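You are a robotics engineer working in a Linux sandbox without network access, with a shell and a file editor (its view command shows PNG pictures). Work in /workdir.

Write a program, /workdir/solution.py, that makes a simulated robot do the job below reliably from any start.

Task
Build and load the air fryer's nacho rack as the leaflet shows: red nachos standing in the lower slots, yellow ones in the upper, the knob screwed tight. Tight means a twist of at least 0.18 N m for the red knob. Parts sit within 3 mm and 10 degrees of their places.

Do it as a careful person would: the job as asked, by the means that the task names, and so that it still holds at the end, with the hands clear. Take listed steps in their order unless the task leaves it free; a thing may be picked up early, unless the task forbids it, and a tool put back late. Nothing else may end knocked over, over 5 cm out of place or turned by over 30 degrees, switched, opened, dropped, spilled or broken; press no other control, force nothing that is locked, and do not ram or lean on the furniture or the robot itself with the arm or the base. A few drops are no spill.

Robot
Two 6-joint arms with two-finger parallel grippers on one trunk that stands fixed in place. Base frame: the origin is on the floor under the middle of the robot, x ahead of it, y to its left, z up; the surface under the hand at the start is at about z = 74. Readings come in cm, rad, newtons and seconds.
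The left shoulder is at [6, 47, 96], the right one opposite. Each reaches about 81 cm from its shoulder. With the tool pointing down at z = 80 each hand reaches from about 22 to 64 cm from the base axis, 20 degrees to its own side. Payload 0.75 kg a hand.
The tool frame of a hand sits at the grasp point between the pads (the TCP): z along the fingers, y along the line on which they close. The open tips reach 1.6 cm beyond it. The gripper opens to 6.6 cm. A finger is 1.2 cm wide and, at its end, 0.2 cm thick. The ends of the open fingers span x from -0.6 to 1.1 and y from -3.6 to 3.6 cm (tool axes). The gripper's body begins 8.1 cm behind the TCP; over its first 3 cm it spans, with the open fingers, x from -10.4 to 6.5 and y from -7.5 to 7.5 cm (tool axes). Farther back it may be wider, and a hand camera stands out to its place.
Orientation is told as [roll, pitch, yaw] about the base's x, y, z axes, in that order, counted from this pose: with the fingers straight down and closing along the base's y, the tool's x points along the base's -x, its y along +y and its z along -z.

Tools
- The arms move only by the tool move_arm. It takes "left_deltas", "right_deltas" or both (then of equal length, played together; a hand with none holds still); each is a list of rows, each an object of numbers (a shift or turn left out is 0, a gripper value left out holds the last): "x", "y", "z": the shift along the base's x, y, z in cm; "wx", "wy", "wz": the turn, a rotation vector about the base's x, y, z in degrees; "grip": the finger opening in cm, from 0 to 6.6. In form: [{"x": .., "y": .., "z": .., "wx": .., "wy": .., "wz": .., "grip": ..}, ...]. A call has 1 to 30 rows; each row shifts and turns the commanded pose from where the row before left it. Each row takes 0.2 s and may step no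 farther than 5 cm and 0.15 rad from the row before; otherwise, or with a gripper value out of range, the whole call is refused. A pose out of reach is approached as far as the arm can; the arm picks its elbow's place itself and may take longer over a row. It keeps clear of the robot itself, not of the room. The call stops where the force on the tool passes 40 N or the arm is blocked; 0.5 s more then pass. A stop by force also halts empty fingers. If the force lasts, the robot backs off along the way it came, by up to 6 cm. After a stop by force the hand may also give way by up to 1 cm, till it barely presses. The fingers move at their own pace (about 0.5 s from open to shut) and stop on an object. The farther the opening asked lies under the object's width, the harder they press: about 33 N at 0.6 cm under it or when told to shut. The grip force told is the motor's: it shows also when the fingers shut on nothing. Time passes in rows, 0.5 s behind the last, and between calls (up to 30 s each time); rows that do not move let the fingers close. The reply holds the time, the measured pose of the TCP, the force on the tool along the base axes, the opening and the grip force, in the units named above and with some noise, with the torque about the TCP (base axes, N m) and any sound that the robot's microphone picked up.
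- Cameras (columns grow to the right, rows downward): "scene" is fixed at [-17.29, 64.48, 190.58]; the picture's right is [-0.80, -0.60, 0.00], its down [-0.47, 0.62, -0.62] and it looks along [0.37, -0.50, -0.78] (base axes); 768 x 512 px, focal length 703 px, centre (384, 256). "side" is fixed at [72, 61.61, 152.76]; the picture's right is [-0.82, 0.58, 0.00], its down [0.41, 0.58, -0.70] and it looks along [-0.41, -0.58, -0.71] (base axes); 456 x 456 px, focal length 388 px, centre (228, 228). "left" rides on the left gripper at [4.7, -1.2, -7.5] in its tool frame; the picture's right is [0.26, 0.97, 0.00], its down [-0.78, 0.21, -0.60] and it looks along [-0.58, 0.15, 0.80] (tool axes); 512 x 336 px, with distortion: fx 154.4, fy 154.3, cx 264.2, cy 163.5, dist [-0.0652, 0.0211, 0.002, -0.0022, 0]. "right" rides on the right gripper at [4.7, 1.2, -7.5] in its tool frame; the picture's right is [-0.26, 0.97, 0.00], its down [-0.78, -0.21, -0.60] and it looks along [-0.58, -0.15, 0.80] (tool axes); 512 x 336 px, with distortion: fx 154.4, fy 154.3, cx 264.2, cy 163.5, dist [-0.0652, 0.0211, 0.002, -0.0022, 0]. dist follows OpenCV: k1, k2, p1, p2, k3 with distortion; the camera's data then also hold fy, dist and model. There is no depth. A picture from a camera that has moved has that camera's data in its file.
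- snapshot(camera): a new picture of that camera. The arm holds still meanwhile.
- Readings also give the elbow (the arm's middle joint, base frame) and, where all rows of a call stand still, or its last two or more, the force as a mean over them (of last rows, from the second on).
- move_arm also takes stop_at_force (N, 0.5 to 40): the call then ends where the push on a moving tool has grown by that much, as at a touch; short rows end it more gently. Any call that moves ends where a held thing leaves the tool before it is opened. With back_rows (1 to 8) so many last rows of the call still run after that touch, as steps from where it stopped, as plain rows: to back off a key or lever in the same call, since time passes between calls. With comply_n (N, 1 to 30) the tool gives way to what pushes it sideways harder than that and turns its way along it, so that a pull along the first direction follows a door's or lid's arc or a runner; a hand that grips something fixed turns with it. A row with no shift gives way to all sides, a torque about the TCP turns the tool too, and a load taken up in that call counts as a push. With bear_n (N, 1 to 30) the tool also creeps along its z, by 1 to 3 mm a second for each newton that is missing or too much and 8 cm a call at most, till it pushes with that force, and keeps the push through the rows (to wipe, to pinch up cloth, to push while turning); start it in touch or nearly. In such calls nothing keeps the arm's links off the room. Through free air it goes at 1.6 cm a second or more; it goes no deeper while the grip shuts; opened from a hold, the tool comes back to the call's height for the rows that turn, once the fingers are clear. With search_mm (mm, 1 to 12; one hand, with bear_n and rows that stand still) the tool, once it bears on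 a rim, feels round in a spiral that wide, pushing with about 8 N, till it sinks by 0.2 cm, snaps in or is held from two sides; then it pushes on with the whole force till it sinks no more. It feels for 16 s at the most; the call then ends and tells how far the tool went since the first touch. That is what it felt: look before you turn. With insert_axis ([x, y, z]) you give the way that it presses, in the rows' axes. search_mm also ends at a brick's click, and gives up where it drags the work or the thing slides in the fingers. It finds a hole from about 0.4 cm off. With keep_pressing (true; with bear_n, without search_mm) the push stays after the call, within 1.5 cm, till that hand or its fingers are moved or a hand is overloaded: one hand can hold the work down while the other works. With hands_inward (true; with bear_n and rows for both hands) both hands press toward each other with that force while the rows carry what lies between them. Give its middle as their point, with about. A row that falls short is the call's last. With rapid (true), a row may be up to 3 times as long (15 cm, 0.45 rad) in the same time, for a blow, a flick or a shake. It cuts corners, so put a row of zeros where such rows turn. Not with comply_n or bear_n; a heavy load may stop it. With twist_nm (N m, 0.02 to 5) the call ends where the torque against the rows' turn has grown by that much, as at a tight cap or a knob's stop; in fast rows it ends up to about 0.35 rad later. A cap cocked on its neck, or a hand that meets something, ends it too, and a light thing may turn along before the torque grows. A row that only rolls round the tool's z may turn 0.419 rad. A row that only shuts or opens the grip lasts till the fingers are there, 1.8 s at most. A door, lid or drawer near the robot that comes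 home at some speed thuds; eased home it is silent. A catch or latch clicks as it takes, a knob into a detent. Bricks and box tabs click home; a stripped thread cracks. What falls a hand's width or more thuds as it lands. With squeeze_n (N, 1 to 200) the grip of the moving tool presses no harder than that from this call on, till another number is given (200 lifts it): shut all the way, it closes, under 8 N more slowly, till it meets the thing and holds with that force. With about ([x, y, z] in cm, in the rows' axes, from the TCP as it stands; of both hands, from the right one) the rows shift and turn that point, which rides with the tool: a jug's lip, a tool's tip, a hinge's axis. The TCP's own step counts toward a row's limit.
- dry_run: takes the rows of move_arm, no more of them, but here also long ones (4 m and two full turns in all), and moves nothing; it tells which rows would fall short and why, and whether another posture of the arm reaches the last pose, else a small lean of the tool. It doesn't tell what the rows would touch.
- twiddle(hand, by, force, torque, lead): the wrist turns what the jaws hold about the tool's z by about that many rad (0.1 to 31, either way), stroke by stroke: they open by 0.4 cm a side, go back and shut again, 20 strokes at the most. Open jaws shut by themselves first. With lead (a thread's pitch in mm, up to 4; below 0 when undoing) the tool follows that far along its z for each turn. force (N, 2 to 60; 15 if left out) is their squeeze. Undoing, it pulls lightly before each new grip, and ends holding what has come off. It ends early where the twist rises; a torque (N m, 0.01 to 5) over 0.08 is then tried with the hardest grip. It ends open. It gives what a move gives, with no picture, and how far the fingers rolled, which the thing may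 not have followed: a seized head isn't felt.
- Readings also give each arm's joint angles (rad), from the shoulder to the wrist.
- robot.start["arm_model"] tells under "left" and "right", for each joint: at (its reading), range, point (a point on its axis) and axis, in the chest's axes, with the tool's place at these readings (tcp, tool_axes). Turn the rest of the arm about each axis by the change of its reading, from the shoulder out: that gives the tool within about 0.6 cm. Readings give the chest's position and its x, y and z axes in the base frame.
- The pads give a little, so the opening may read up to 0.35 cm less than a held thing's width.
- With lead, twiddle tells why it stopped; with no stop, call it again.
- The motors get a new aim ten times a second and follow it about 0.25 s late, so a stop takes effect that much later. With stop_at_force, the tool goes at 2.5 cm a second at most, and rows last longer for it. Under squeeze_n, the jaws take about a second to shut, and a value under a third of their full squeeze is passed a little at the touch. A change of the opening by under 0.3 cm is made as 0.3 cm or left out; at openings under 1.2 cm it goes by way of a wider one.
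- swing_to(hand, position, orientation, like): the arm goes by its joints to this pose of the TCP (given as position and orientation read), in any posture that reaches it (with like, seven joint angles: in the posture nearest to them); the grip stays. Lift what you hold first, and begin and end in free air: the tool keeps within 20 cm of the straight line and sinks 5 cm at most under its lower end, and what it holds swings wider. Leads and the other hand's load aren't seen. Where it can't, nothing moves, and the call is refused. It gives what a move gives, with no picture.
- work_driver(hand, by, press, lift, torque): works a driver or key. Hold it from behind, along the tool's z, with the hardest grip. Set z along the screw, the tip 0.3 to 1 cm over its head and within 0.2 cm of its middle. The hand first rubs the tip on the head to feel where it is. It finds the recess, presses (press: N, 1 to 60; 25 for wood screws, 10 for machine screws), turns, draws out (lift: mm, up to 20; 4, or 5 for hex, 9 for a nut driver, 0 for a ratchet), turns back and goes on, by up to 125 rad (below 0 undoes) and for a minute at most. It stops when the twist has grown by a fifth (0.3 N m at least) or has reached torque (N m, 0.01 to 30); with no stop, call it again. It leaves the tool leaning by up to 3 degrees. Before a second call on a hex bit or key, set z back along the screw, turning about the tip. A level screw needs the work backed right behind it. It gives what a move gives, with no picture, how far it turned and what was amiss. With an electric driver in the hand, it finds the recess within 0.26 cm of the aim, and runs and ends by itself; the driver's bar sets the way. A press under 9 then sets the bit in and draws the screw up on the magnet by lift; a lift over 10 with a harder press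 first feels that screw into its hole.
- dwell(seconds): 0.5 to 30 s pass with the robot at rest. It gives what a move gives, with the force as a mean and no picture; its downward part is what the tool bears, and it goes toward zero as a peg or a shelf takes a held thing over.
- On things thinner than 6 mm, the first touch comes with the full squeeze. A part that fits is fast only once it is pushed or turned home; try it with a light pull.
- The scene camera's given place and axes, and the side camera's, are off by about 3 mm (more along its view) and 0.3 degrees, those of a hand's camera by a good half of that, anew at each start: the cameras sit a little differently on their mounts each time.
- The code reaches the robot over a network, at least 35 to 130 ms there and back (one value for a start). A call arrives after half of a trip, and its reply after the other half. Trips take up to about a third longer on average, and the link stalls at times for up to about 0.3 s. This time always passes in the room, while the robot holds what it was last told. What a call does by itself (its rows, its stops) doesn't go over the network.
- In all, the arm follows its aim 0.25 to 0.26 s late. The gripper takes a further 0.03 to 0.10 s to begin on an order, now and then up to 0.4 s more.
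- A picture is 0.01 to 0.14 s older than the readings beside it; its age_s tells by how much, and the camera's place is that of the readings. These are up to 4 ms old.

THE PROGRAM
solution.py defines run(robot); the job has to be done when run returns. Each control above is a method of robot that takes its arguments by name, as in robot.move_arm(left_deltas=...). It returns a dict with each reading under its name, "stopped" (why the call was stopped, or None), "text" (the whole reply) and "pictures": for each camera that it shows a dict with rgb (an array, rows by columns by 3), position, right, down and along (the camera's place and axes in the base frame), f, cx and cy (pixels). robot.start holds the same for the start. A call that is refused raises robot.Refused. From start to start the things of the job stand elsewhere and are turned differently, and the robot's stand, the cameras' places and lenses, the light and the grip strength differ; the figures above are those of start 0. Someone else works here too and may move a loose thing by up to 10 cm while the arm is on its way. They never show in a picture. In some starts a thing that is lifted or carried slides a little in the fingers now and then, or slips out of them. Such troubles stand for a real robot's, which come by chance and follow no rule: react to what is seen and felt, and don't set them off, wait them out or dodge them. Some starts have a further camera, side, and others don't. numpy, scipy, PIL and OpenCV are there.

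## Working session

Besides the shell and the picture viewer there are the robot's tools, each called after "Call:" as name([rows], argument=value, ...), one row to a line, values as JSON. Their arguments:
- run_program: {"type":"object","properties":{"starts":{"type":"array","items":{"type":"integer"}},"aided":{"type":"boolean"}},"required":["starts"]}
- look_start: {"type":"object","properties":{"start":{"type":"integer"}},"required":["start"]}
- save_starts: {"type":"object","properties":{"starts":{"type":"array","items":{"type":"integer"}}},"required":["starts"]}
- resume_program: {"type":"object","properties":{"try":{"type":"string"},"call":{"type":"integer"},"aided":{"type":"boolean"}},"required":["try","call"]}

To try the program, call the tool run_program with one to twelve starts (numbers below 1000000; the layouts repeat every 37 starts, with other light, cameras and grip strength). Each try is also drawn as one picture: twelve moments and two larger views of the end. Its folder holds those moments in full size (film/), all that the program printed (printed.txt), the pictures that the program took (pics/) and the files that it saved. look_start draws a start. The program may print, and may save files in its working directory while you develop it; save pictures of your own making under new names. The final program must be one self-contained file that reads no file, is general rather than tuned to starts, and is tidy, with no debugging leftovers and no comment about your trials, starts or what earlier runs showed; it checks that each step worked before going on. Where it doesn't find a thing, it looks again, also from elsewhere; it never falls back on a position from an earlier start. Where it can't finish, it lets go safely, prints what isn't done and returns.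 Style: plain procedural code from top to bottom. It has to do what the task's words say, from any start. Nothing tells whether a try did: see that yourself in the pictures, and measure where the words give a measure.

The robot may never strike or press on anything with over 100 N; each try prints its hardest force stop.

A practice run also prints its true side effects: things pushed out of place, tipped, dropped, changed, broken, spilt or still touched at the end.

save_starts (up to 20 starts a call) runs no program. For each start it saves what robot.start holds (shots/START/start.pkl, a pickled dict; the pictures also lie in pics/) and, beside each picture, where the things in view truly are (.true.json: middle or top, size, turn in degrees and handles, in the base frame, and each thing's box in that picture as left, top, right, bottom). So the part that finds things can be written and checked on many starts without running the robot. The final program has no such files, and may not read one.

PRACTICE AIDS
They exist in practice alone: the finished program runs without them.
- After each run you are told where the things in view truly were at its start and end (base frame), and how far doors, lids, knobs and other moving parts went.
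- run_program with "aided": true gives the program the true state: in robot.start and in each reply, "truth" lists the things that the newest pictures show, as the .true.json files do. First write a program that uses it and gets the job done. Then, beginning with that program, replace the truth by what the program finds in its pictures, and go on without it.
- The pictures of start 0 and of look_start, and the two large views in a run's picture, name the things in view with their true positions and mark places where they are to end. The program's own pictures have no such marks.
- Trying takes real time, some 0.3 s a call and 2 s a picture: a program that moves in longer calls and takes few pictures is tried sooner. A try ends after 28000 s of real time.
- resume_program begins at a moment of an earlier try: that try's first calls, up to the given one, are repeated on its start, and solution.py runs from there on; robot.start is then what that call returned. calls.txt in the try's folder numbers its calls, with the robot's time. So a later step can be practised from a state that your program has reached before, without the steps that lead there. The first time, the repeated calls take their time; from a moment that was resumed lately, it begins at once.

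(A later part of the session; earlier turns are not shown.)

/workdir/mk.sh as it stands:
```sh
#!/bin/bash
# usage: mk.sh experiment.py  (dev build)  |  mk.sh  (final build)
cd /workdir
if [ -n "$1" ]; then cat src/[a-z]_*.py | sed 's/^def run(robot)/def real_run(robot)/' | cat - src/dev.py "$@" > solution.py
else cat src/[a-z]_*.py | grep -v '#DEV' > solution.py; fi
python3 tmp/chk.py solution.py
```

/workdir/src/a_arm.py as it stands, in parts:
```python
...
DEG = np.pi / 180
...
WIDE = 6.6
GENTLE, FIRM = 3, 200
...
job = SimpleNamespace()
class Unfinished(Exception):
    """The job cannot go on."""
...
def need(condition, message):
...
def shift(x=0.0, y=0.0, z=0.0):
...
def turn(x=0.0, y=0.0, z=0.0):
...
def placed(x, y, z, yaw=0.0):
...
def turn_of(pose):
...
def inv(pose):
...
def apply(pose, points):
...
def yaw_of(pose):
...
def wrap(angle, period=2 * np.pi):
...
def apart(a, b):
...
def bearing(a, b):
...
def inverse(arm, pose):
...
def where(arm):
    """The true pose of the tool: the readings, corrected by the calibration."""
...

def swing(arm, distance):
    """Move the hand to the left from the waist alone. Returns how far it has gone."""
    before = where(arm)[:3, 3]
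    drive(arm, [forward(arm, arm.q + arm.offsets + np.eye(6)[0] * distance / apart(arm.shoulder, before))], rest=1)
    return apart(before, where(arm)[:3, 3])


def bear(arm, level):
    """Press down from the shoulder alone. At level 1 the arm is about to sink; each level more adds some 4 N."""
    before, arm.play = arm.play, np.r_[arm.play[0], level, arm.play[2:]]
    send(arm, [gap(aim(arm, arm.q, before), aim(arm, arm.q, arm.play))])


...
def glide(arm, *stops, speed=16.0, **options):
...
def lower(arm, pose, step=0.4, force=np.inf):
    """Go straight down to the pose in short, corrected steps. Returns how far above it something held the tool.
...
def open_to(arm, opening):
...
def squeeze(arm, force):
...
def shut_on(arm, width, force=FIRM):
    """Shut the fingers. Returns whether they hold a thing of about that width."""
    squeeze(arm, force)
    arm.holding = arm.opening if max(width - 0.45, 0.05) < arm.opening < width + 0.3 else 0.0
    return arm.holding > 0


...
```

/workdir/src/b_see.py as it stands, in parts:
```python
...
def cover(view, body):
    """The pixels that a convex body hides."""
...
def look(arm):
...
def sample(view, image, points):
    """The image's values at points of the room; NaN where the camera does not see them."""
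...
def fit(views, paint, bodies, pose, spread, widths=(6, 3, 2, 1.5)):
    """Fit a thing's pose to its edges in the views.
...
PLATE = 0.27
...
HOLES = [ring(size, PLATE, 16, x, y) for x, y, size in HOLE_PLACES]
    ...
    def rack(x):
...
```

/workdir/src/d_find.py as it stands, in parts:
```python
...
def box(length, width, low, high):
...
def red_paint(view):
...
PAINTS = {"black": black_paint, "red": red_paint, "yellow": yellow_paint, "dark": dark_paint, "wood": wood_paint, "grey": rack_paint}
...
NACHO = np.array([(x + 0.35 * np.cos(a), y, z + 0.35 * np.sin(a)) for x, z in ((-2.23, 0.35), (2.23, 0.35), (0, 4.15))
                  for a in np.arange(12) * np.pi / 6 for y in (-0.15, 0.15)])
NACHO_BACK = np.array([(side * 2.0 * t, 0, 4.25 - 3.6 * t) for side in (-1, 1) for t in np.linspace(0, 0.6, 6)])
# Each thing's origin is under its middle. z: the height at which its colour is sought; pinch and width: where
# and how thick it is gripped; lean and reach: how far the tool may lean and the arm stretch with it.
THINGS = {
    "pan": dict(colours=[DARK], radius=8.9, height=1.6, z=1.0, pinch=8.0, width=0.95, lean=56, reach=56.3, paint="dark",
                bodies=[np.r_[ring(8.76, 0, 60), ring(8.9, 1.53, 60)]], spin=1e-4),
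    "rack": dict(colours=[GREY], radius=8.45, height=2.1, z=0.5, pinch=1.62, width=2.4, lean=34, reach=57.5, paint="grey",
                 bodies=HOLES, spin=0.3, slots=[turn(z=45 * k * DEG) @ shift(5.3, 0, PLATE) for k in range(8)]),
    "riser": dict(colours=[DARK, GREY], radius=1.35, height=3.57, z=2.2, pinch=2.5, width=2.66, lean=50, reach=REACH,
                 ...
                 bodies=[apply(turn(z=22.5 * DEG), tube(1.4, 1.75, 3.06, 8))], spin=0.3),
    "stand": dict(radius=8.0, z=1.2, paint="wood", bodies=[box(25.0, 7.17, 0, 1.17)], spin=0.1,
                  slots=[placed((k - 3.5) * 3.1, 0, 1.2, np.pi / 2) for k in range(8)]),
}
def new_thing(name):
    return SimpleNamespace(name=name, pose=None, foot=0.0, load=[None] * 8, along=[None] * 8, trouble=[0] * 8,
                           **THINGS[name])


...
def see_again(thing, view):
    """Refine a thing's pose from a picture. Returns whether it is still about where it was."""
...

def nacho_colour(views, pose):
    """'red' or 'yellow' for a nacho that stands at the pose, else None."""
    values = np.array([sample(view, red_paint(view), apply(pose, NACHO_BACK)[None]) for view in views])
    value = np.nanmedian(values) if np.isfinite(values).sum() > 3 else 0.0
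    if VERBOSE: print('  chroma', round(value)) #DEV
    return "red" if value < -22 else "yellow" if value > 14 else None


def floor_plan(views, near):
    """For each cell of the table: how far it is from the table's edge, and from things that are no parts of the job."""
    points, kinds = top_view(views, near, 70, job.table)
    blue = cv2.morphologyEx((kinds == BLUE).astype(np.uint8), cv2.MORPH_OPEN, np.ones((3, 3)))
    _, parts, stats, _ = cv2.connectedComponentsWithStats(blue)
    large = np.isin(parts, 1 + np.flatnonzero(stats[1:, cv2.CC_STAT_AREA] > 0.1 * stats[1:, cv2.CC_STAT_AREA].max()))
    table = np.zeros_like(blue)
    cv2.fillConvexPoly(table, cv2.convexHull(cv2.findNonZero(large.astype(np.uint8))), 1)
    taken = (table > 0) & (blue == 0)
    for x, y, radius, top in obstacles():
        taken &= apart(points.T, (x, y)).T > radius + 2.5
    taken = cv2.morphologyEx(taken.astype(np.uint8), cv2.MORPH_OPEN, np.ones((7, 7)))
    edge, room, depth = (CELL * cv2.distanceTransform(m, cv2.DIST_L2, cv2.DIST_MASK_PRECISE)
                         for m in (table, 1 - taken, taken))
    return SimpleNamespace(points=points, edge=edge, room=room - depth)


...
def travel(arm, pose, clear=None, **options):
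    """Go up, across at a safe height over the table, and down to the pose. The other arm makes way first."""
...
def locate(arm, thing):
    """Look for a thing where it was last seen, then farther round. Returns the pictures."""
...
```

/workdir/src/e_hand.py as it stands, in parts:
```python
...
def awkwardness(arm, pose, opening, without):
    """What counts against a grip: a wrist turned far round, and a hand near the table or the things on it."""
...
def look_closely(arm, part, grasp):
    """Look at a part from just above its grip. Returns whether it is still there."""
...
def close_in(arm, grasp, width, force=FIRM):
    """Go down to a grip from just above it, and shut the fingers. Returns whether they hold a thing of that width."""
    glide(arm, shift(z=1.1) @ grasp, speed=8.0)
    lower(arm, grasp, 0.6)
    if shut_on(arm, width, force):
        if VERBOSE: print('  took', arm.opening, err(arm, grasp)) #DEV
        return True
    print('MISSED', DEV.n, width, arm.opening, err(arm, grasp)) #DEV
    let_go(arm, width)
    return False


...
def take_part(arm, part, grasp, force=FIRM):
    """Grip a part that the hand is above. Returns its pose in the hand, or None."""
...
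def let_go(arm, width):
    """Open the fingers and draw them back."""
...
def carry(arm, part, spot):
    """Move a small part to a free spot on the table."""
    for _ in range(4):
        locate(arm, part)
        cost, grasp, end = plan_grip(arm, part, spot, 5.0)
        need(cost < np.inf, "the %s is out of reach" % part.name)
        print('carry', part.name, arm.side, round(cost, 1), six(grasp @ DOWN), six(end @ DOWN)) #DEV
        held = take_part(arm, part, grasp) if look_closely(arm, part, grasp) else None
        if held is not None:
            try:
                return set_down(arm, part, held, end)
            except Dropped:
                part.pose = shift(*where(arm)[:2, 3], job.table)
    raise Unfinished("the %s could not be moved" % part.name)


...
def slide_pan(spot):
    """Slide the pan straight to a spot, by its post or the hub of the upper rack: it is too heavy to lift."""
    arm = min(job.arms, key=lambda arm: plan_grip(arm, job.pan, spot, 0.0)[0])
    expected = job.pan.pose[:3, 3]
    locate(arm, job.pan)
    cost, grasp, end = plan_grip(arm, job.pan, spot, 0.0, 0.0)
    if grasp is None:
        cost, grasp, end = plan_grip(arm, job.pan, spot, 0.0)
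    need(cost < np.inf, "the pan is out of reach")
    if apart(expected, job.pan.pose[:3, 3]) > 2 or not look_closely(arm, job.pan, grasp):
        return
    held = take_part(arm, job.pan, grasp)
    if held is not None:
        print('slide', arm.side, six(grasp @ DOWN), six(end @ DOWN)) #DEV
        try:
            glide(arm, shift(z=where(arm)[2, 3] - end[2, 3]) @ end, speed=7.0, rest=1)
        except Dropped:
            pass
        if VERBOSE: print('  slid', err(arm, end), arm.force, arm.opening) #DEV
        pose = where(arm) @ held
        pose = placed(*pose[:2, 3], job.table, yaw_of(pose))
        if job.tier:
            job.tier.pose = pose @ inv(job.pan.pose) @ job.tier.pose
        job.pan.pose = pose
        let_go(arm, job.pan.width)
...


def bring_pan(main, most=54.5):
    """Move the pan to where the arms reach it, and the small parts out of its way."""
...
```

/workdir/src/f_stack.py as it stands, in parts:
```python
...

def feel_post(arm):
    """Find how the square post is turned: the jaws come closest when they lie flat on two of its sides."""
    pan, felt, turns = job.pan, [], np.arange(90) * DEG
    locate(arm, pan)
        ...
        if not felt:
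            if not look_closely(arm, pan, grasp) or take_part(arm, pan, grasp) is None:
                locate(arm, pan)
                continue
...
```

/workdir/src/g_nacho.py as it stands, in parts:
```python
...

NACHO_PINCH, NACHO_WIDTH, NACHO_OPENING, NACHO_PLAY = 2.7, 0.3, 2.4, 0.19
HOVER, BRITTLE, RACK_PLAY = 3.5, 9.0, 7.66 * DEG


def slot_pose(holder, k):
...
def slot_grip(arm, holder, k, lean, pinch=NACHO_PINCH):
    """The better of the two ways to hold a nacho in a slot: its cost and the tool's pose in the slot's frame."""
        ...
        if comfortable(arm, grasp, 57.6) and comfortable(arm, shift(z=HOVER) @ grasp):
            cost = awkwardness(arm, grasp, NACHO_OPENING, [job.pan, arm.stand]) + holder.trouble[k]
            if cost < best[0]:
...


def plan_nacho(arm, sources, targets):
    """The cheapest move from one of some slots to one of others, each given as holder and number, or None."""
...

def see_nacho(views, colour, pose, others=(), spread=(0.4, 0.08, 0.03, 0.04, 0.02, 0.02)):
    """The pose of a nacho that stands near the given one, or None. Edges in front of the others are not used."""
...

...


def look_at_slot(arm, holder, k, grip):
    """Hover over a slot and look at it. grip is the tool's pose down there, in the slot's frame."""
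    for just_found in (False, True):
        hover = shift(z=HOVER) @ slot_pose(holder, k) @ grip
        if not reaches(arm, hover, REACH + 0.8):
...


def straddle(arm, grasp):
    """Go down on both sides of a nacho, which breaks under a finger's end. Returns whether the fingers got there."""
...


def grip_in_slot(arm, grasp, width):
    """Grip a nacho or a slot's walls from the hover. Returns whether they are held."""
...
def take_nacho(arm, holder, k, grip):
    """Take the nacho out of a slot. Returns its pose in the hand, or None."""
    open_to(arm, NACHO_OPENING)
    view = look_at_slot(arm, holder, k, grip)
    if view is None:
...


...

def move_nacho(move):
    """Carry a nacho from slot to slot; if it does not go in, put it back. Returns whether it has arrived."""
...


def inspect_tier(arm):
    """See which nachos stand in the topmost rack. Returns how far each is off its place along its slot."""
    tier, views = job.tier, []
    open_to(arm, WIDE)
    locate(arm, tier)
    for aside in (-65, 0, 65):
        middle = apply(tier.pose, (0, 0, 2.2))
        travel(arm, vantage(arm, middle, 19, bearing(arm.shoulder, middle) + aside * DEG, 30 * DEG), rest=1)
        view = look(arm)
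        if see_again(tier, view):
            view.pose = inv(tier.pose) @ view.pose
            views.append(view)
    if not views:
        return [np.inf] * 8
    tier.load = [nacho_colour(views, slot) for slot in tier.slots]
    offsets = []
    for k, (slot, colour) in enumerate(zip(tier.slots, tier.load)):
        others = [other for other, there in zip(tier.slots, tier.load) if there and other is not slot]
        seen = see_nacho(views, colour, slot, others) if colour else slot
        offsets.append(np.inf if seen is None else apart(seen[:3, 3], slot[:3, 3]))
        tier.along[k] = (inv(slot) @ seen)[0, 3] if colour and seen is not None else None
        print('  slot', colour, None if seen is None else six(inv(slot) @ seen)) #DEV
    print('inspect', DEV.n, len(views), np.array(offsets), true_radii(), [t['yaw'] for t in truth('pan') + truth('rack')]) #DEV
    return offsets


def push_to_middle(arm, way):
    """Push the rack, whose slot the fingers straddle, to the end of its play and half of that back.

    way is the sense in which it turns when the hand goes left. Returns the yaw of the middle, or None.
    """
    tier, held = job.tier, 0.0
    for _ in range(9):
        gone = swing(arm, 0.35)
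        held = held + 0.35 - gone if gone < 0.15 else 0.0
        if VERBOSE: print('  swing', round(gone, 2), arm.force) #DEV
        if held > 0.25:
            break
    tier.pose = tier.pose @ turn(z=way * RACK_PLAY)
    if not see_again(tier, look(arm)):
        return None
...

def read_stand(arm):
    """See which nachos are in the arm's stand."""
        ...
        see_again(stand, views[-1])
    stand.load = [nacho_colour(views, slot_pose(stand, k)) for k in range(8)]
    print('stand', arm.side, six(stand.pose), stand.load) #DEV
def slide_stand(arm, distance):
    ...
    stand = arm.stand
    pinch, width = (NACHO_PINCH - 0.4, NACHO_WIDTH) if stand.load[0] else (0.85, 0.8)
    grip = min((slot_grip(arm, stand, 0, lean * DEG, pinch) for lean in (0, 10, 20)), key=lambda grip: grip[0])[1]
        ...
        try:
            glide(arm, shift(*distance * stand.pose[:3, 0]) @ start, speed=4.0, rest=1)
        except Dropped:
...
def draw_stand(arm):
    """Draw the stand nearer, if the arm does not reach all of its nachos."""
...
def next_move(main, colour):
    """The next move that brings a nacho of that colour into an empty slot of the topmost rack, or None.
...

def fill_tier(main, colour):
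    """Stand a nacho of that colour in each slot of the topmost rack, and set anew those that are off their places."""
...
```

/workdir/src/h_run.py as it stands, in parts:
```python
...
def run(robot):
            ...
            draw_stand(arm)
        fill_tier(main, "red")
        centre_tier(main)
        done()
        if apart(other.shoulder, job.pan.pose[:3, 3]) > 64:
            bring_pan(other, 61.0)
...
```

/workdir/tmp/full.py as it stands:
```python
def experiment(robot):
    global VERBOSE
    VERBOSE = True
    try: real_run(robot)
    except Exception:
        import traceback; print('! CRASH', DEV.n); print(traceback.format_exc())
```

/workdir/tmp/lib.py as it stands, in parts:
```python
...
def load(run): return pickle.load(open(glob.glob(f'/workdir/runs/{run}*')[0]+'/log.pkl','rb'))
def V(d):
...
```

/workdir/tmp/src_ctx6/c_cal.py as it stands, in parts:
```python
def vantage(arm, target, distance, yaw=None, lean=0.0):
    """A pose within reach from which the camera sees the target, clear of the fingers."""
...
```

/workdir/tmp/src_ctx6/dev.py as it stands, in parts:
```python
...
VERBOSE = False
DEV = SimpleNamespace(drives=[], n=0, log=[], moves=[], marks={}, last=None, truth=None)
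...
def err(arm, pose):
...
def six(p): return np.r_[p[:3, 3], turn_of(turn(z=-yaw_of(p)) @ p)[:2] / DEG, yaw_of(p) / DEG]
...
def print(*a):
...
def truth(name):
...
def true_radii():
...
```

```bash
cd /workdir
cat > tmp/t8.py <<'E'
import sys,pickle,glob,numpy as np
for dname in sorted(glob.glob(f'/workdir/runs/{sys.argv[1]}*')):
    L=pickle.load(open(dname+'/log.pkl','rb')); K=pickle.load(open(dname+'/marks.pkl','rb')); ev=[(v[0],'|'+k+'|') for k,v in K.items() if len(k)==1]; state={}; 
    for e in L:
        T=e['truth']; T=T['things'] if isinstance(T,dict) else T
        pan=[t for t in T or [] if 'pan' in t['name']]
        if not pan: continue
        p=pan[0]; ch=[]
        for t in T:
            d=np.subtract(t['centre'],p['centre'])
            if 'nacho' in t['name'] and abs(np.hypot(*d[:2])-5.3)<.6 and (abs(t['foot_top_z'][0]-75.4)<.15 or abs(t['foot_top_z'][0]-81.1)<.15):
                k=t['name'][0]+str(int(round((np.degrees(np.arctan2(d[1],d[0]))-p['yaw'])/45))%8); s=t['tilt']>5
                if state.get(k,False)!=s: ch.append(('+' if s else '-')+k)
                state[k]=s
        if ch: ev.append((e['n']-.5,f"{e['n']}{'.'.join(x[:5] for x in e['tag'].split('<')[:2])}:"+''.join(ch)))
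    print(dname[-8:],' '.join(x[1] for x in sorted(ev)),' END',[k for k in state if state[k]])
E
python3 tmp/t8.py 038; python3 tmp/t8.py 036;  python3 tmp/t8.py 031
```

```text
8_start0 |1| |2| |3| 394locat.inspe:+r0 466look_.set_n:+r4+r2 483locat.inspe:-r0 548push_.centr:+r7 558locat.centr:-r7-r2 573push_.centr:+r7+r2 576locat.centr:-r7 593push_.centr:+r7 616push_.centr:+r0-r2 619locat.centr:-r4-r7 |4| |5| 847look_.regri:+r3+r2 |6| 1130look_.set_n:-r2 |7| |8|  END ['r3', 'r0']
_start10 |1| |2| |3|  END []
_start16 |1| |2| |3| 426look_.take_:+r6+r7+r0 595push_.centr:-r7 597push_.centr:-r6 637push_.centr:+r7 647locat.centr:-r7 |4| 664locat.slide:+r3 680look_.feel_:-r3 |5| |6| 1156look_.take_:+r4+r2-r0  END ['r4', 'r2']
8_start3 |1| |2| |3| 478look_.set_n:+r5+r4+r6+r3+r7  END ['r5', 'r4', 'r6', 'r3', 'r7']
8_start5 |1| |2| |3| 517push_.centr:+r3 519push_.centr:-r3 594push_.centr:+r3 604push_.centr:+r5 614locat.centr:-r5 |4| 630look_.feel_:+r6+r5 |5| |6| |7| |8|  END ['r6', 'r5', 'r3']
8_start9 |1| |2| |3| 538push_.centr:+r3 548push_.centr:+r5 |4| |5| |6| |7| |8|  END ['r5', 'r3']
6_start0 |1| |2| |3|  END []
_start10 |1| |2| |3| 369set_n.move_:+r3 383move_.fill_:-r3 425set_n.move_:+r5 462move_.fill_:+r3-r5 524set_n.move_:+r7 571move_.fill_:-r7 |4| 598look_.feel_:+r7+r0 |5| 666look_.regri:+r5+r6 720look_.regri:+r4-r6 |6| 1032set_n.move_:-r7-r0 |7| |8|  END ['r3', 'r4', 'r5']
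_start11 |1| |2| |3| |4| |5| 654look_.regri:+r3 |6| |7| |8|  END ['r3']
_start12 |1| |2| |3| 476set_n.move_:+r3 531move_.fill_:-r3 |4| |5| 766look_.regri:+r2 |6| |7| |8|  END ['r2']
_start16 |1| |2| |3| |4| |5| |6| 1379move_.fill_:+y5 |7| |8|  END ['y5']
6_start2 |1| |2| |3| 321move_.fill_:+r3 |4| |5| 566look_.regri:+r4+r6 604look_.regri:-r6 |6| |7| |8|  END ['r4', 'r3']
6_start3   END []
6_start4 |1| |2| |3| |4| 506look_.feel_:+r1 |5| |6| |7| |8|  END ['r1']
6_start5 |1| |2| |3|  END []
6_start7 |1| |2| |3| |4| |5| |6| |7| |8|  END []
6_start8 |1| |2| |3| 374set_n.move_:+r1 |4| |5| |6| |7| |8|  END ['r1']
6_start9 |1| |2| |3| |4| |5| |6| |7| |8|  END []
1_start1 |1| |2| |3| 417set_n.move_:+r4+r1 512move_.fill_:-r4 |4| |5| 659look_.regri:+r7+r0 740look_.regri:-r7 |6| |7| |8|  END ['r0', 'r1']
_start16 |1| |2| |3| 489set_n.move_:+r6 |4| 551locat.slide:+r0 576locat.feel_:-r0+r3+r7-r6  END ['r7', 'r3']
_start22 |1| |2| |3| 411set_n.move_:+r0+r6 434set_n.move_:+r3 483set_n.move_:+r7-r6+r5 495set_n.move_:-r3 506move_.fill_:-r0 542move_.fill_:-r5 553set_n.move_:-r7+r2 578set_n.move_:-r2 |4| 744locat.slide:+r1 |5| 848look_.regri:+r0+r5 865look_.regri:+r4+r7+r6 883look_.regri:-r0-r5 918locat.screw:+r0-r4-r6-r1+r5 |6| |7| |8|  END ['r0', 'r7', 'r5']
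1_start6 |1| |2| |3| 452set_n.move_:+r6+r2+r0+r4 493move_.fill_:-r6 |4| |5| 657look_.regri:-r4 727look_.regri:+r5 |6| |7| |8|  END ['r0', 'r5', 'r2']
```

```bash
cd /workdir; python3 tmp/t7.py 038; python3 tmp/t7.py 036; ls runs/038_start0 | head -20
```

```text
8_start0 |1| loca:4 |2| |3| look:6 look:8 push:-8 |4| loca:-8,3 push:-8,-8 push:-8,-5 push:-8,-3 push:-8,-1 |5| |6| |7| |8|
_start10 |1| loca:-5 loca:-8 |2| |3| look:-6 look:-3
_start16 |1| loca:-1 |2| |3| look:-7 look:-5 push:-8 push:-3 push:-1 |4| loca:0,-4 loca:0,0 push:0,-7 push:0,-5 push:0,-2 push:0,1 loca:0,-4 push:0,-7 push:0,-4 push:0,-2 push:0,0 |5| |6|
8_start3 |1| loca:-3 |2| |3| look:0 look:3
8_start5 |1| loca:1 |2| |3| loca:3 push:-8 push:-3 push:-1 push:1 |4| loca:1,0 push:1,-8 push:1,-6 push:1,-3 push:1,-1 push:1,1 |5| |6| |7| |8|
8_start9 |1| loca:0 |2| |3| look:-2 look:-4 push:-8 push:-3 push:-1 |4| loca:0,0 push:0,-6 push:0,-1 push:0,1 loca:0,-2 push:0,-7 push:0,-4 push:0,-2 push:0,0 |5| look:-1,-2 |6| |7| |8|
6_start0 |1| loca:2 |2| |3|
_start10 |1| loca:-3 |2| |3| move:0 set_:-2 set_:0 move:2 set_:4 move:6 |4| loca:5,0 |5| |6| |7| |8|
_start11 |1| loca:2 |2| |3| move:4 |4| loca:3,1 |5| |6| |7| |8|
_start12 |1| loca:-3 |2| |3| |4| loca:-4,-1 |5| |6| |7| |8|
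_start16 |1| loca:0 |2| |3| |4| loca:1,0 |5| |6| |7| |8|
6_start2 |1| loca:3 |2| |3| |4| loca:4,0 |5| |6| |7| |8|
6_start3 
6_start4 |1| loca:2 |2| |3| move:4 move:0 move:3 |4| loca:2,-1 |5| |6| |7| |8|
6_start5 |1| loca:2 |2| |3| move:4 set_:8
6_start7 |1| loca:0 loca:5 |2| |3| move:3 |4| loca:2,-1 |5| |6| |7| |8|
6_start8 |1| loca:3 |2| |3| move:1 move:3 |4| loca:3,3 |5| |6| |7| |8|
6_start9 |1| loca:0 |2| |3| move:-2 move:-4 |4| loca:-4,-1 |5| |6| |7| |8|
calls.txt
drives.pkl
film
film.png
log.pkl
marks.pkl
mov.pkl
out.txt
pics
printed.txt
solution.py
```

```bash
cd /workdir; cp -r src tmp/src_ctx7; cat > tmp/v3.py <<'E'
from lib import *
LEANS=[turn(x=a*DEG) for a in (0,-9,9)]
for dn in sorted(glob.glob('/workdir/runs/038*')+glob.glob('/workdir/runs/036*')):
    L=pickle.load(open(dn+'/log.pkl','rb'))
    D=[d for d in L if 'inspect' in d['tag'].split('<')[0]]
    for i in range(0,len(D)-2,3):
        views=[]
        for d in D[i:i+3]:
            try: v=V(d)
            except Exception as e: continue
            tier=job.tier
            if see_again(tier,v): v.pose=inv(tier.pose)@v.pose; views.append(v)
        out=[]
        for slot in tier.slots:
            vals=[np.nanmedian([sample(v,red_paint(v),apply(slot@l,NACHO_BACK)[None]) for v in views]) for l in LEANS]
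            j=int(np.argmax(np.abs(vals))); out.append('%4d%s'%(vals[j],' -+'[j]))
        print(dn[-11:],D[i]['n'],len(views),' '.join(out),''.join((c or '.')[0] for c in tier.load))
E
cd tmp && python3 v3.py 2>&1 | tail -70; python3 - <<'E'
import pickle
M=pickle.load(open('/workdir/runs/038_start5/mov.pkl','rb'))
k=0
for a,b in zip(M,M[1:]):
    if 'squeeze_n' in b[2]:
        s='left' if 'left_deltas' in b[2] else 'right'
        if k<3 or b[2]['squeeze_n']==3 and k<34: print(b[0],b[2]['squeeze_n'],a[3][s+'_opening'],b[3][s+'_opening'],round(b[3]['clock']-a[3]['clock'],2),b[3][s+'_finger_force'])
        k+=1
E
```

```text
036_start10 487 3  -37   -43+  -49   -43   -44   -42   -36   -45  rrrrrrrr
036_start10 544 3  -45   -31-  -49   -43   -45   -45-  -37   -43  rrrrrrrr
036_start10 576 3  -46   -32-  -51   -43   -44   -44   -38   -46  r.rrrrrr
036_start10 994 3   24    24    22    22    22-   28    31    26  yyyyyyyy
036_start10 1072 3   24    28    22    23    18-   28    32    27  yyyyyyyy
036_start10 1104 3   23    27    17    22    21-   29    33    26  yyyy.yyy
036_start10 1148 3   23    26    22    23    20-   29    31    26  yyyy.yyy
036_start10 1183 3   25    28    22    22    19-   28    30    26  yyyy.yyy
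036_start11 382 3  -46   -53   -57   -54   -56   -46   -56   -54  rrrrrrrr
036_start11 415 3  -48   -54   -64   -56   -54   -47   -57   -57  rrrrrrrr
036_start11 852 3   34    36    34    28    34    35    35    32  yyyyyyyy
036_start12 460 3  -26-  -40   -42   -41   -41   -36   -41   -39  rrrrrrrr
036_start12 536 3  -40   -41   -44   -44   -46   -39   -40   -45  rrrrrrrr
036_start12 975 3   31    26    25    25    29    32    36    28  yyyyyyyy
036_start12 1047 3   34    32    26    29    31    34    35    29  yyyyyyyy
036_start12 1079 3   31    29    25    27    29    32    34    28  yyyyyyyy
036_start16 439 3    0+    0+    1     1+    1-    0-  -57   -44  ......rr
036_start16 569 3    0+    0-    1-    1-    1-    0+  -60   -46  ......rr
036_start16 699 3    0     0-    1-    1     1-    0-  -54   -43  ......rr
036_start16 829 3    0-    0     1     1+    1     0+  -55   -45  ......rr
036_start16 959 3    0-    0     0     1     1-    0-  -57   -45  ......rr
036_start16 1445 3   38    42+   36    42    38    26+   30    34  yyyyyyyy
/036_start2 397 3  -45   -47-  -48   -48   -50   -53   -45   -46  rrrrrrrr
/036_start2 829 3   29    33    30    26    31    33    34    30  yyyyyyyy
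/036_start2 860 3   34    34    32    27    35    36    37    32  yyyyyyyy
/036_start2 895 3   29    34    30    26    33    33    36    30  yyyyyyyy
/036_start4 428 3  -43   -48   -45   -41   -44   -45   -45   -46  rrrrrrrr
/036_start4 483 3  -42   -51   -41   -40   -43   -44   -40   -44  rrrrrrrr
/036_start4 919 3   25    28    34    30    25    33    31    30  yyyyyyyy
/036_start4 949 3   27    27    33    28    27    30    31    30  yyyyyyyy
/036_start7 398 3  -47   -48   -46   -43   -48   -45   -46   -44  rrrrrrrr
/036_start7 841 3   29    28    30    26    30    29    30    26  yyyyyyyy
/036_start8 358 3  -40+  -45   -42   -49   -44   -46   -43   -46  rrrrrrrr
/036_start8 393 3  -44   -42   -41   -48   -46   -45   -42   -49- rrrrrrrr
/036_start8 847 3   29    31    26    31    33    31    27    32  yyyyyyyy
/036_start8 901 3   35    32    28    33    35    33    29    34  yyyyyyyy
/036_start9 422 3  -46   -47   -51   -52   -55   -45   -48   -41  rrrrrrrr
/036_start9 880 3   32    32    33    33    22+   28    30    29  yyyyyyyy
/036_start9 952 3   34    31    34    35    25+   25    29    30  yyyy.yyy
/036_start9 983 3   34    32    32    35    25+   29    27    32  yyyy.yyy
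/038_start0 396 3  -45   -45   -49   -46   -38+  -43   -48   -43  rrrrrrrr
/038_start0 485 3  -41-  -43   -51   -46   -47   -43   -47-  -46  rrrrrrrr
/038_start0 522 3  -38-  -44   -50   -48   -47   -44   -45-  -44  rrrrrrrr
/038_start0 1109 3   29    24    23    21    29    31    32    25  yyyyyyyy
/038_start0 1147 3   28    28    24    23    28    31    34    26  yyyyyyyy
/038_start0 1186 3   29    27    28    24    30    32    33    26  yyyyyyyy
038_start10 576 3  -47   -45   -41   -49   -44   -45   -35-  -41  rrrrrrrr
038_start16 544 3  -46   -50   -59   -57   -55+  -60-  -48+  -46  rrrrrrrr
038_start16 1272 3   38    36    39+   34    29+   31+   33    33  yyyyyyyy
/038_start3 457 3  -40   -38   -39   -41   -41   -42   -36   -36  rrrrrrrr
/038_start3 494 3  -49   -38-  -41-  -39-  -41-  -47-  -37   -39  rrrrrrrr
/038_start5 456 3  -38   -48   -55   -47   -53   -54   -50   -43  rrrrrrrr
/038_start5 493 3  -41   -44   -54   -49   -53   -52   -50   -39  rrrrrrrr
/038_start5 1159 3   37    34    33    38    36    31    30    33  yyyyyyyy
/038_start5 1222 3   37    37    32    37    35    34    31    31  yyyyyyyy
/038_start9 481 3  -41   -45   -49   -50   -53   -48   -46   -43  rrrrrrrr
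/038_start9 517 3  -43   -45   -50   -48   -54   -47   -46   -43  rrrrrrrr
/038_start9 1123 3   34    30    36    30+   32    26    30    29  yyyyyyyy
/038_start9 1191 3   36    32    38    38    37    27    31    32  yyyyyyyy
/038_start9 1228 3   34    31    34    36    33    26    29    31  yyyyyyyy
61 200 4.69 2.74 0.9 20.2
79 200 2.92 1.08 1.0 20.2
93 200 2.99 1.08 1.0 20.1
760 3 2.67 2.71 1.2 4.0
774 3 4.62 2.71 3.8 3.7
780 3 2.67 2.71 1.2 4.1
792 3 4.6 2.71 2.2 3.8
798 3 2.67 2.71 1.3 3.9
812 3 4.6 2.74 5.7 6.2
818 3 2.67 2.71 1.2 4.5
830 3 4.6 2.74 2.0 2.7
836 3 2.67 2.71 0.8 4.2
```

```bash
cd /workdir; python3 - <<'E'
import re
def sub(f,a,b,n=1):
    s=open(f).read(); assert s.count(a)>=1,(f,a); assert n==0 or s.count(a)==n,(f,a,s.count(a)); open(f,'w').write(s.replace(a,b))
def cut(f,start,end,new=''):
    s=open(f).read(); i=s.index(start); j=s.index(end,i) if end else len(s); open(f,'w').write(s[:i]+new+s[j:])
A,D,F,G,H='src/a_arm.py','src/d_find.py','src/f_stack.py','src/g_nacho.py','src/h_run.py'
cut(A,'def swing(','def bear(')
sub(A,'''    """Shut the fingers. Returns whether they hold a thing of about that width."""
    squeeze(arm, force)
''','''    """Shut the fingers, slowly at first so that nothing is jolted. Returns whether they hold a thing of that width."""
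    for level in sorted({GENTLE, force}):
        squeeze(arm, level)
''')
sub(D,'''# and how thick it is gripped; lean and reach: how far the tool may lean and the arm stretch with it.
''','''# and how thick it is gripped; lean and reach: how far the tool may lean and the arm stretch with it; tilt: how
# far a nacho can tip over in its slots; opening: how wide the fingers may be between them.
''')
sub(D,'''bodies=HOLES, spin=0.3, slots=[turn(z=45 * k * DEG) @ shift(5.3, 0, PLATE) for k in range(8)]),''',
'''bodies=HOLES, spin=0.3, tilt=9 * DEG, opening=3.0,
                 slots=[turn(z=45 * k * DEG) @ shift(5.3, 0, PLATE) for k in range(8)]),''')
sub(D,'''bodies=[box(25.0, 7.17, 0, 1.17)], spin=0.1,
''','''bodies=[box(25.0, 7.17, 0, 1.17)], spin=0.1, tilt=4 * DEG, opening=2.4,
''')
sub(D,'''along=[None] * 8, trouble=[0] * 8,
                           **THINGS[name])''','''along=[None] * 8, trouble=[0] * 8,
                           square=None, **THINGS[name])''')
cut(D,'def nacho_colour(','def floor_plan(','''def nacho_colour(views, pose, tilt):
    """'red' or 'yellow' for a nacho that stands at the pose, upright or tipped over by tilt, else None."""
    value = 0.0
    for angle in (0, -tilt, tilt):
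        values = [sample(view, red_paint(view), apply(pose @ turn(x=angle), NACHO_BACK)[None]) for view in views]
        if np.isfinite(values).sum() > 3:
            value = max(value, np.nanmedian(values), key=abs)
    if VERBOSE: print('  chroma', round(value)) #DEV
    return "red" if value < -20 else "yellow" if value > 12 else None


''')
# nachos
sub(G,'''NACHO_PINCH, NACHO_WIDTH, NACHO_OPENING, NACHO_PLAY = 2.7, 0.3, 2.4, 0.19
HOVER, BRITTLE, RACK_PLAY = 3.5, 9.0, 7.66 * DEG
''','''NACHO_PINCH, NACHO_WIDTH, NACHO_PLAY = 2.7, 0.3, 0.19
WALL_HEIGHT, WALL_WIDTH = 1.2, 0.8
HOVER, BRITTLE, RACK_PLAY = 3.5, 9.0, 7.66 * DEG
''')
sub(G,'awkwardness(arm, grasp, NACHO_OPENING, [job.pan, arm.stand])','awkwardness(arm, grasp, holder.opening, [job.pan, arm.stand])')
cut(G,'def see_nacho(','def look_at_slot(','''def see_nacho(views, colour, pose, tilt, others=(), spread=(0.4, 0.08, 0.03, 0.04, 0.02, 0.02)):
    """How a nacho stands off the given pose, or None. It may be tipped over by tilt; the others hide it."""
    def paint(view):
        image = PAINTS[colour](view)
        for other in others:
            image[cover(view, apply(other, NACHO))] = np.nan
        return image

    seen, share, count = max((fit(views, paint, [NACHO], pose @ turn(x=angle), spread, (5, 3, 2, 1.5))
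                              for angle in sorted({0, -tilt, tilt}, key=abs)), key=lambda found: found[2])
    if VERBOSE: print('  nacho', six(inv(pose) @ seen), round(share, 2), count) #DEV
    return inv(pose) @ seen if share > 0.3 and count > 8 else None


''')
sub(G,'''    for just_found in (False, True):
        hover = shift''','''    for just_found in (False, True):
        hover = shift''')
cut(G,'def straddle(','def move_nacho(','''def grip_in_slot(arm, grasp, width, force=FIRM):
    """Grip a nacho or a slot's walls from the hover; a nacho breaks under a finger's end. Returns whether they are held."""
    opening = arm.opening
    if lower(arm, grasp, 0.5, BRITTLE) < 0.3 and shut_on(arm, width, force):
        if VERBOSE: print('  took', arm.opening, err(arm, grasp)) #DEV
        return True
    print('MISSED', DEV.n, width, arm.opening, err(arm, grasp)) #DEV
    leave_slot(arm, opening)
    return False


def leave_slot(arm, opening):
    open_to(arm, opening)
    glide(arm, shift(z=2.5) @ where(arm) @ shift(z=-2.0), speed=10.0, rest=1)


def take_nacho(arm, holder, k, grip):
    """Take the nacho out of a slot. Returns its pose in the hand, or None."""
    open_to(arm, holder.opening)
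    view = look_at_slot(arm, holder, k, grip)
    if view is None:
        return None
    pose = slot_pose(holder, k)
    seen = see_nacho([view], holder.load[k], pose, holder.tilt)
    along, across = (0.0, 0.0) if seen is None else seen[:2, 3]
    pose = pose @ shift(along if holder.along[k] is None else holder.along[k], across)
    holder.along[k] = None
    if not grip_in_slot(arm, pose @ grip, NACHO_WIDTH):
        return None
    held = inv(where(arm)) @ pose
    glide(arm, shift(z=2.5) @ where(arm), speed=8.0)
    return shift(y=-apply(held, (0, 0, NACHO_PINCH))[1]) @ held


def feel_slide(arm, slot, held):
    """Touch the held nacho down across a slot's walls, since it may have slid. Returns its pose in the hand."""
    across = slot @ turn(z=30 * DEG * np.sign(inverse(arm, slot @ inv(held))[5])) @ inv(held)
    glide(arm, shift(z=HOVER) @ across, speed=8.0, rest=1)
    slide = max(lower(arm, across, 0.4, BRITTLE) - WALL_HEIGHT, 0.0)
    print('SLIDE', DEV.n, round(slide, 2)) #DEV
    held = inv(where(arm)) @ shift(z=-slide) @ where(arm) @ held
    glide(arm, shift(z=2.0) @ where(arm), speed=6.0)
    return held


def set_nacho(arm, holder, k, grip, held, colour):
    """Stand the held nacho in a slot and let go. Returns whether it went in."""
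    flip = turn(z=np.pi * round(yaw_of(grip @ held) / np.pi))
    for attempt in range(6):
        view = look_at_slot(arm, holder, k, flip @ inv(held))
        if view is None:
            return False
        seen = see_nacho([view], colour, view.tool @ held, 0, (), (0.3, 0.15, 0.1, 0.002, 0.02, 0.002))
        aside = shift(y=(0.0 if seen is None else seen[1, 3]) + (0, 0, 0.12, -0.12, 0.2, -0.2)[attempt])
        seated = slot_pose(holder, k) @ flip @ inv(held @ aside)
        left = lower(arm, seated, 0.5, BRITTLE)
        if VERBOSE: print('  set', err(arm, seated)) #DEV
        if left < 0.8 and apart(where(arm)[:3, 3], seated[:3, 3]) < 0.5:
            if left > 0.45: print('SLID', DEV.n, round(left, 2)) #DEV
            leave_slot(arm, holder.opening)
            return True
        print('NOT IN', DEV.n, round(left, 2)) #DEV
        glide(arm, shift(z=2.5) @ where(arm), speed=6.0)
        held = feel_slide(arm, slot_pose(holder, k) @ flip, held)
    return False


''')
cut(G,'def inspect_tier(','def read_stand(','''def inspect_tier(arm):
    """See which nachos stand in the topmost rack. Returns how each stands off its place, None where it is not seen."""
    tier, views = job.tier, []
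    open_to(arm, WIDE)
    for aside in (-65, 0, 65, -35, 35, -80, 80):
        if len(views) == 0 or abs(aside) not in (0, 65):
            locate(arm, tier)
        middle = apply(tier.pose, (0, 0, 2.2))
        travel(arm, vantage(arm, middle, 19, bearing(arm.shoulder, middle) + aside * DEG, 30 * DEG), rest=1)
        view = look(arm)
        if see_again(tier, view):
            view.pose = inv(tier.pose) @ view.pose
            views.append(view)
        if len(views) == 3:
            break
    need(views, "the nachos in the rack could not be seen")
    tier.load = [nacho_colour(views, slot, tier.tilt) for slot in tier.slots]
    stances = []
    for slot, colour in zip(tier.slots, tier.load):
        others = [other for other, there in zip(tier.slots, tier.load) if there and other is not slot]
        stances.append(see_nacho(views, colour, slot, tier.tilt, others) if colour else None)
    tier.along = [None if stance is None else stance[0, 3] for stance in stances]
    print('inspect', DEV.n, len(views), [None if s is None else (round(float(s[0, 3]), 2), round(turn_of(s)[0] / DEG)) for s in stances], true_radii(), [t['yaw'] for t in truth('pan') + truth('rack')]) #DEV
    return stances


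def turn_tier(arm, angle):
    """Turn the topmost rack on the post: the fingers shut gently on a slot's walls, where these should be.

    Returns how far it has turned, or None if the walls were not gripped.
    """
    tier, before = job.tier, yaw_of(job.tier.pose)
    (_, grip), k = min(((slot_grip(arm, tier, k, 0), k) for k in range(8)), key=lambda slot: slot[0][0])
    open_to(arm, tier.opening)
    gripped = grip is not None and look_at_slot(arm, tier, k, shift(x=1.1) @ grip) is not None
    if gripped:
        slot = tier.pose @ turn(z=angle) @ tier.slots[k]
        gripped = grip_in_slot(arm, placed(*apply(slot, (1.1, 0, 1.3 - NACHO_PINCH)), yaw_of(slot)) @ grip, WALL_WIDTH, GENTLE)
    if gripped:
        leave_slot(arm, tier.opening)
    else:
        tier.trouble[k] += 1
    locate(arm, tier)
    print('turn', DEV.n, gripped, round(angle / DEG, 1), round(wrap(yaw_of(tier.pose) - before) / DEG, 1), [t['yaw'] for t in truth('pan') + truth('rack')]) #DEV
    return wrap(yaw_of(tier.pose) - before) if gripped else None


def centre_tier(arm):
    """Turn the topmost rack square with the pan. It has some play on the post, whose end tells where square is."""
    tier = job.tier
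    locate(arm, tier)
    for _ in range(12):
        if tier.square is None or apart(tier.square[:3, 3], tier.pose[:3, 3]) > 0.8:
            turned = turn_tier(arm, 5 * DEG)
            if turned is not None and turned < 2 * DEG:
                tier.square = tier.pose @ turn(z=-RACK_PLAY)
            continue
        askew = wrap(yaw_of(tier.square) - yaw_of(tier.pose))
        if abs(askew) < 1.2 * DEG:
            return
        turn_tier(arm, np.clip(askew, -5 * DEG, 5 * DEG))


''')
sub(G,'nacho_colour(views, slot_pose(stand, k))','nacho_colour(views, slot_pose(stand, k), stand.tilt)')
sub(G,'else (0.85, 0.8)','else (0.85, WALL_WIDTH)')
sub(G,'    open_to(arm, NACHO_OPENING)\n    if look_at_slot(arm, stand','    open_to(arm, stand.opening)\n    if look_at_slot(arm, stand')
sub(G,'''        let_go(arm, width)
    locate(arm, stand)''','''        leave_slot(arm, stand.opening)
    locate(arm, stand)''')
cut(G,'def fill_tier(',None,'''def off_place(stance, fussy):
    """Whether a nacho should be set anew. When fussy, also if it is near its limit, tipped or not seen well."""
    if stance is None:
        return fussy
    return abs(stance[0, 3]) > (NACHO_PLAY if fussy else 0.26) or (fussy and abs(turn_of(stance)[0]) > 5 * DEG)


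def fill_tier(main, colour):
    """Stand a nacho of that colour in each slot of the topmost rack, and set anew those that are off their places."""
    tier = job.tier
    for rounds_left in range(9, -1, -1):
        for _ in range(24):
            move = next_move(main, colour)
            if move is None:
                break
            if not move_nacho(move):
                read_stand(move.arm)
                inspect_tier(main)
                bring_pan(main)
        if not job.knob.foot:
            centre_tier(main)
        stances = inspect_tier(main)
        wrong = [k for k in range(8) if tier.load[k] and off_place(stances[k], rounds_left > 3)]
        if tier.load != [colour] * 8:
            for arm in job.arms:
                read_stand(arm)
        elif not wrong:
            return
        for k in wrong * (rounds_left > 0):
            move = plan_nacho(main, [(tier, k)], [(tier, k)])
            if move is not None:
                move_nacho(move)
    raise Unfinished("the %s nachos are not all in place" % colour)


''')
sub(H,'''        fill_tier(main, "red")
        centre_tier(main)
''','''        centre_tier(main)
        fill_tier(main, "red")
''')
# post
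sub(F,'''def feel_post(arm):
    """Find how the square post is turned: the jaws come closest when they lie flat on two of its sides."""
''','''def find_post(arm, by_touch):
    """Find how the square post is turned: as the rack on it, or by touch.

    The jaws come closest when they lie flat on two of the post's sides.
    """
''')
sub(F,'''            if not look_closely(arm, pan, grasp) or take_part(arm, pan, grasp) is None:
''','''            seen = look_closely(arm, pan, grasp)
            if seen and not by_touch:
                pan.pose = placed(*pan.pose[:3, 3], yaw_of(job.tier.pose))
                return
            if not seen or take_part(arm, pan, grasp) is None:
''')
sub(F,'''    for _ in range(4):
        if part.name == "rack":
            feel_post(arm)
''','''    for attempt in range(5):
        if part.name == "rack":
            find_post(arm, attempt > 0 or job.tier is None)
''')
sub('src/e_hand.py','speed=7.0, rest=1)','speed=4.0, rest=1)')
E
./mk.sh tmp/full.py; grep -n "NACHO_OPENING" src/*.py
```

```text
(no output)
```

```bash
cd /workdir; cat > tmp/ed.py <<'E'
def sub(f,a,b,n=1):
    s=open(f).read(); assert s.count(a)>=1,(f,a); assert n==0 or s.count(a)==n,(f,a,s.count(a)); open(f,'w').write(s.replace(a,b))
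def cut(f,start,end,new=''):
    s=open(f).read(); i=s.index(start); j=s.index(end,i) if end else len(s); open(f,'w').write(s[:i]+new+s[j:])
A,B,C,D,E,F,G,H=['/workdir/src/%s.py'%n for n in 'a_arm b_see c_cal d_find e_hand f_stack g_nacho h_run'.split()]
E
cd tmp; python3 - <<'EE'
from ed import *
sub(G,'''    (_, grip), k = min(((slot_grip(arm, tier, k, 0), k) for k in range(8)), key=lambda slot: slot[0][0])
    open_to(arm, tier.opening)
''','''    k = min(range(8), key=lambda k: slot_grip(arm, tier, k, 0)[0] + 0.2 * apart(arm.shoulder, slot_pose(tier, k)[:3, 3]))
    grip = slot_grip(arm, tier, k, 0)[1]
    open_to(arm, tier.opening)
''')
sub(G,'''        tier.trouble[k] += 1
''','''        tier.trouble[k] += 1
        bring_pan(arm)
''')
sub(G,'''    read_stand(arm)
    arm.stand.home = arm.stand.pose
''','''    read_stand(arm)
    if arm.stand.home is None:
        arm.stand.home = arm.stand.pose
''')
sub(D,'square=None, **THINGS','square=None, home=None, **THINGS')
sub(G,'''            for arm in job.arms:
                read_stand(arm)
        elif''','''            for arm in job.arms:
                draw_stand(arm)
            bring_pan(main)
        elif''')
EE
cd ..; ./mk.sh tmp/full.py
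```

```text
(no output)
```

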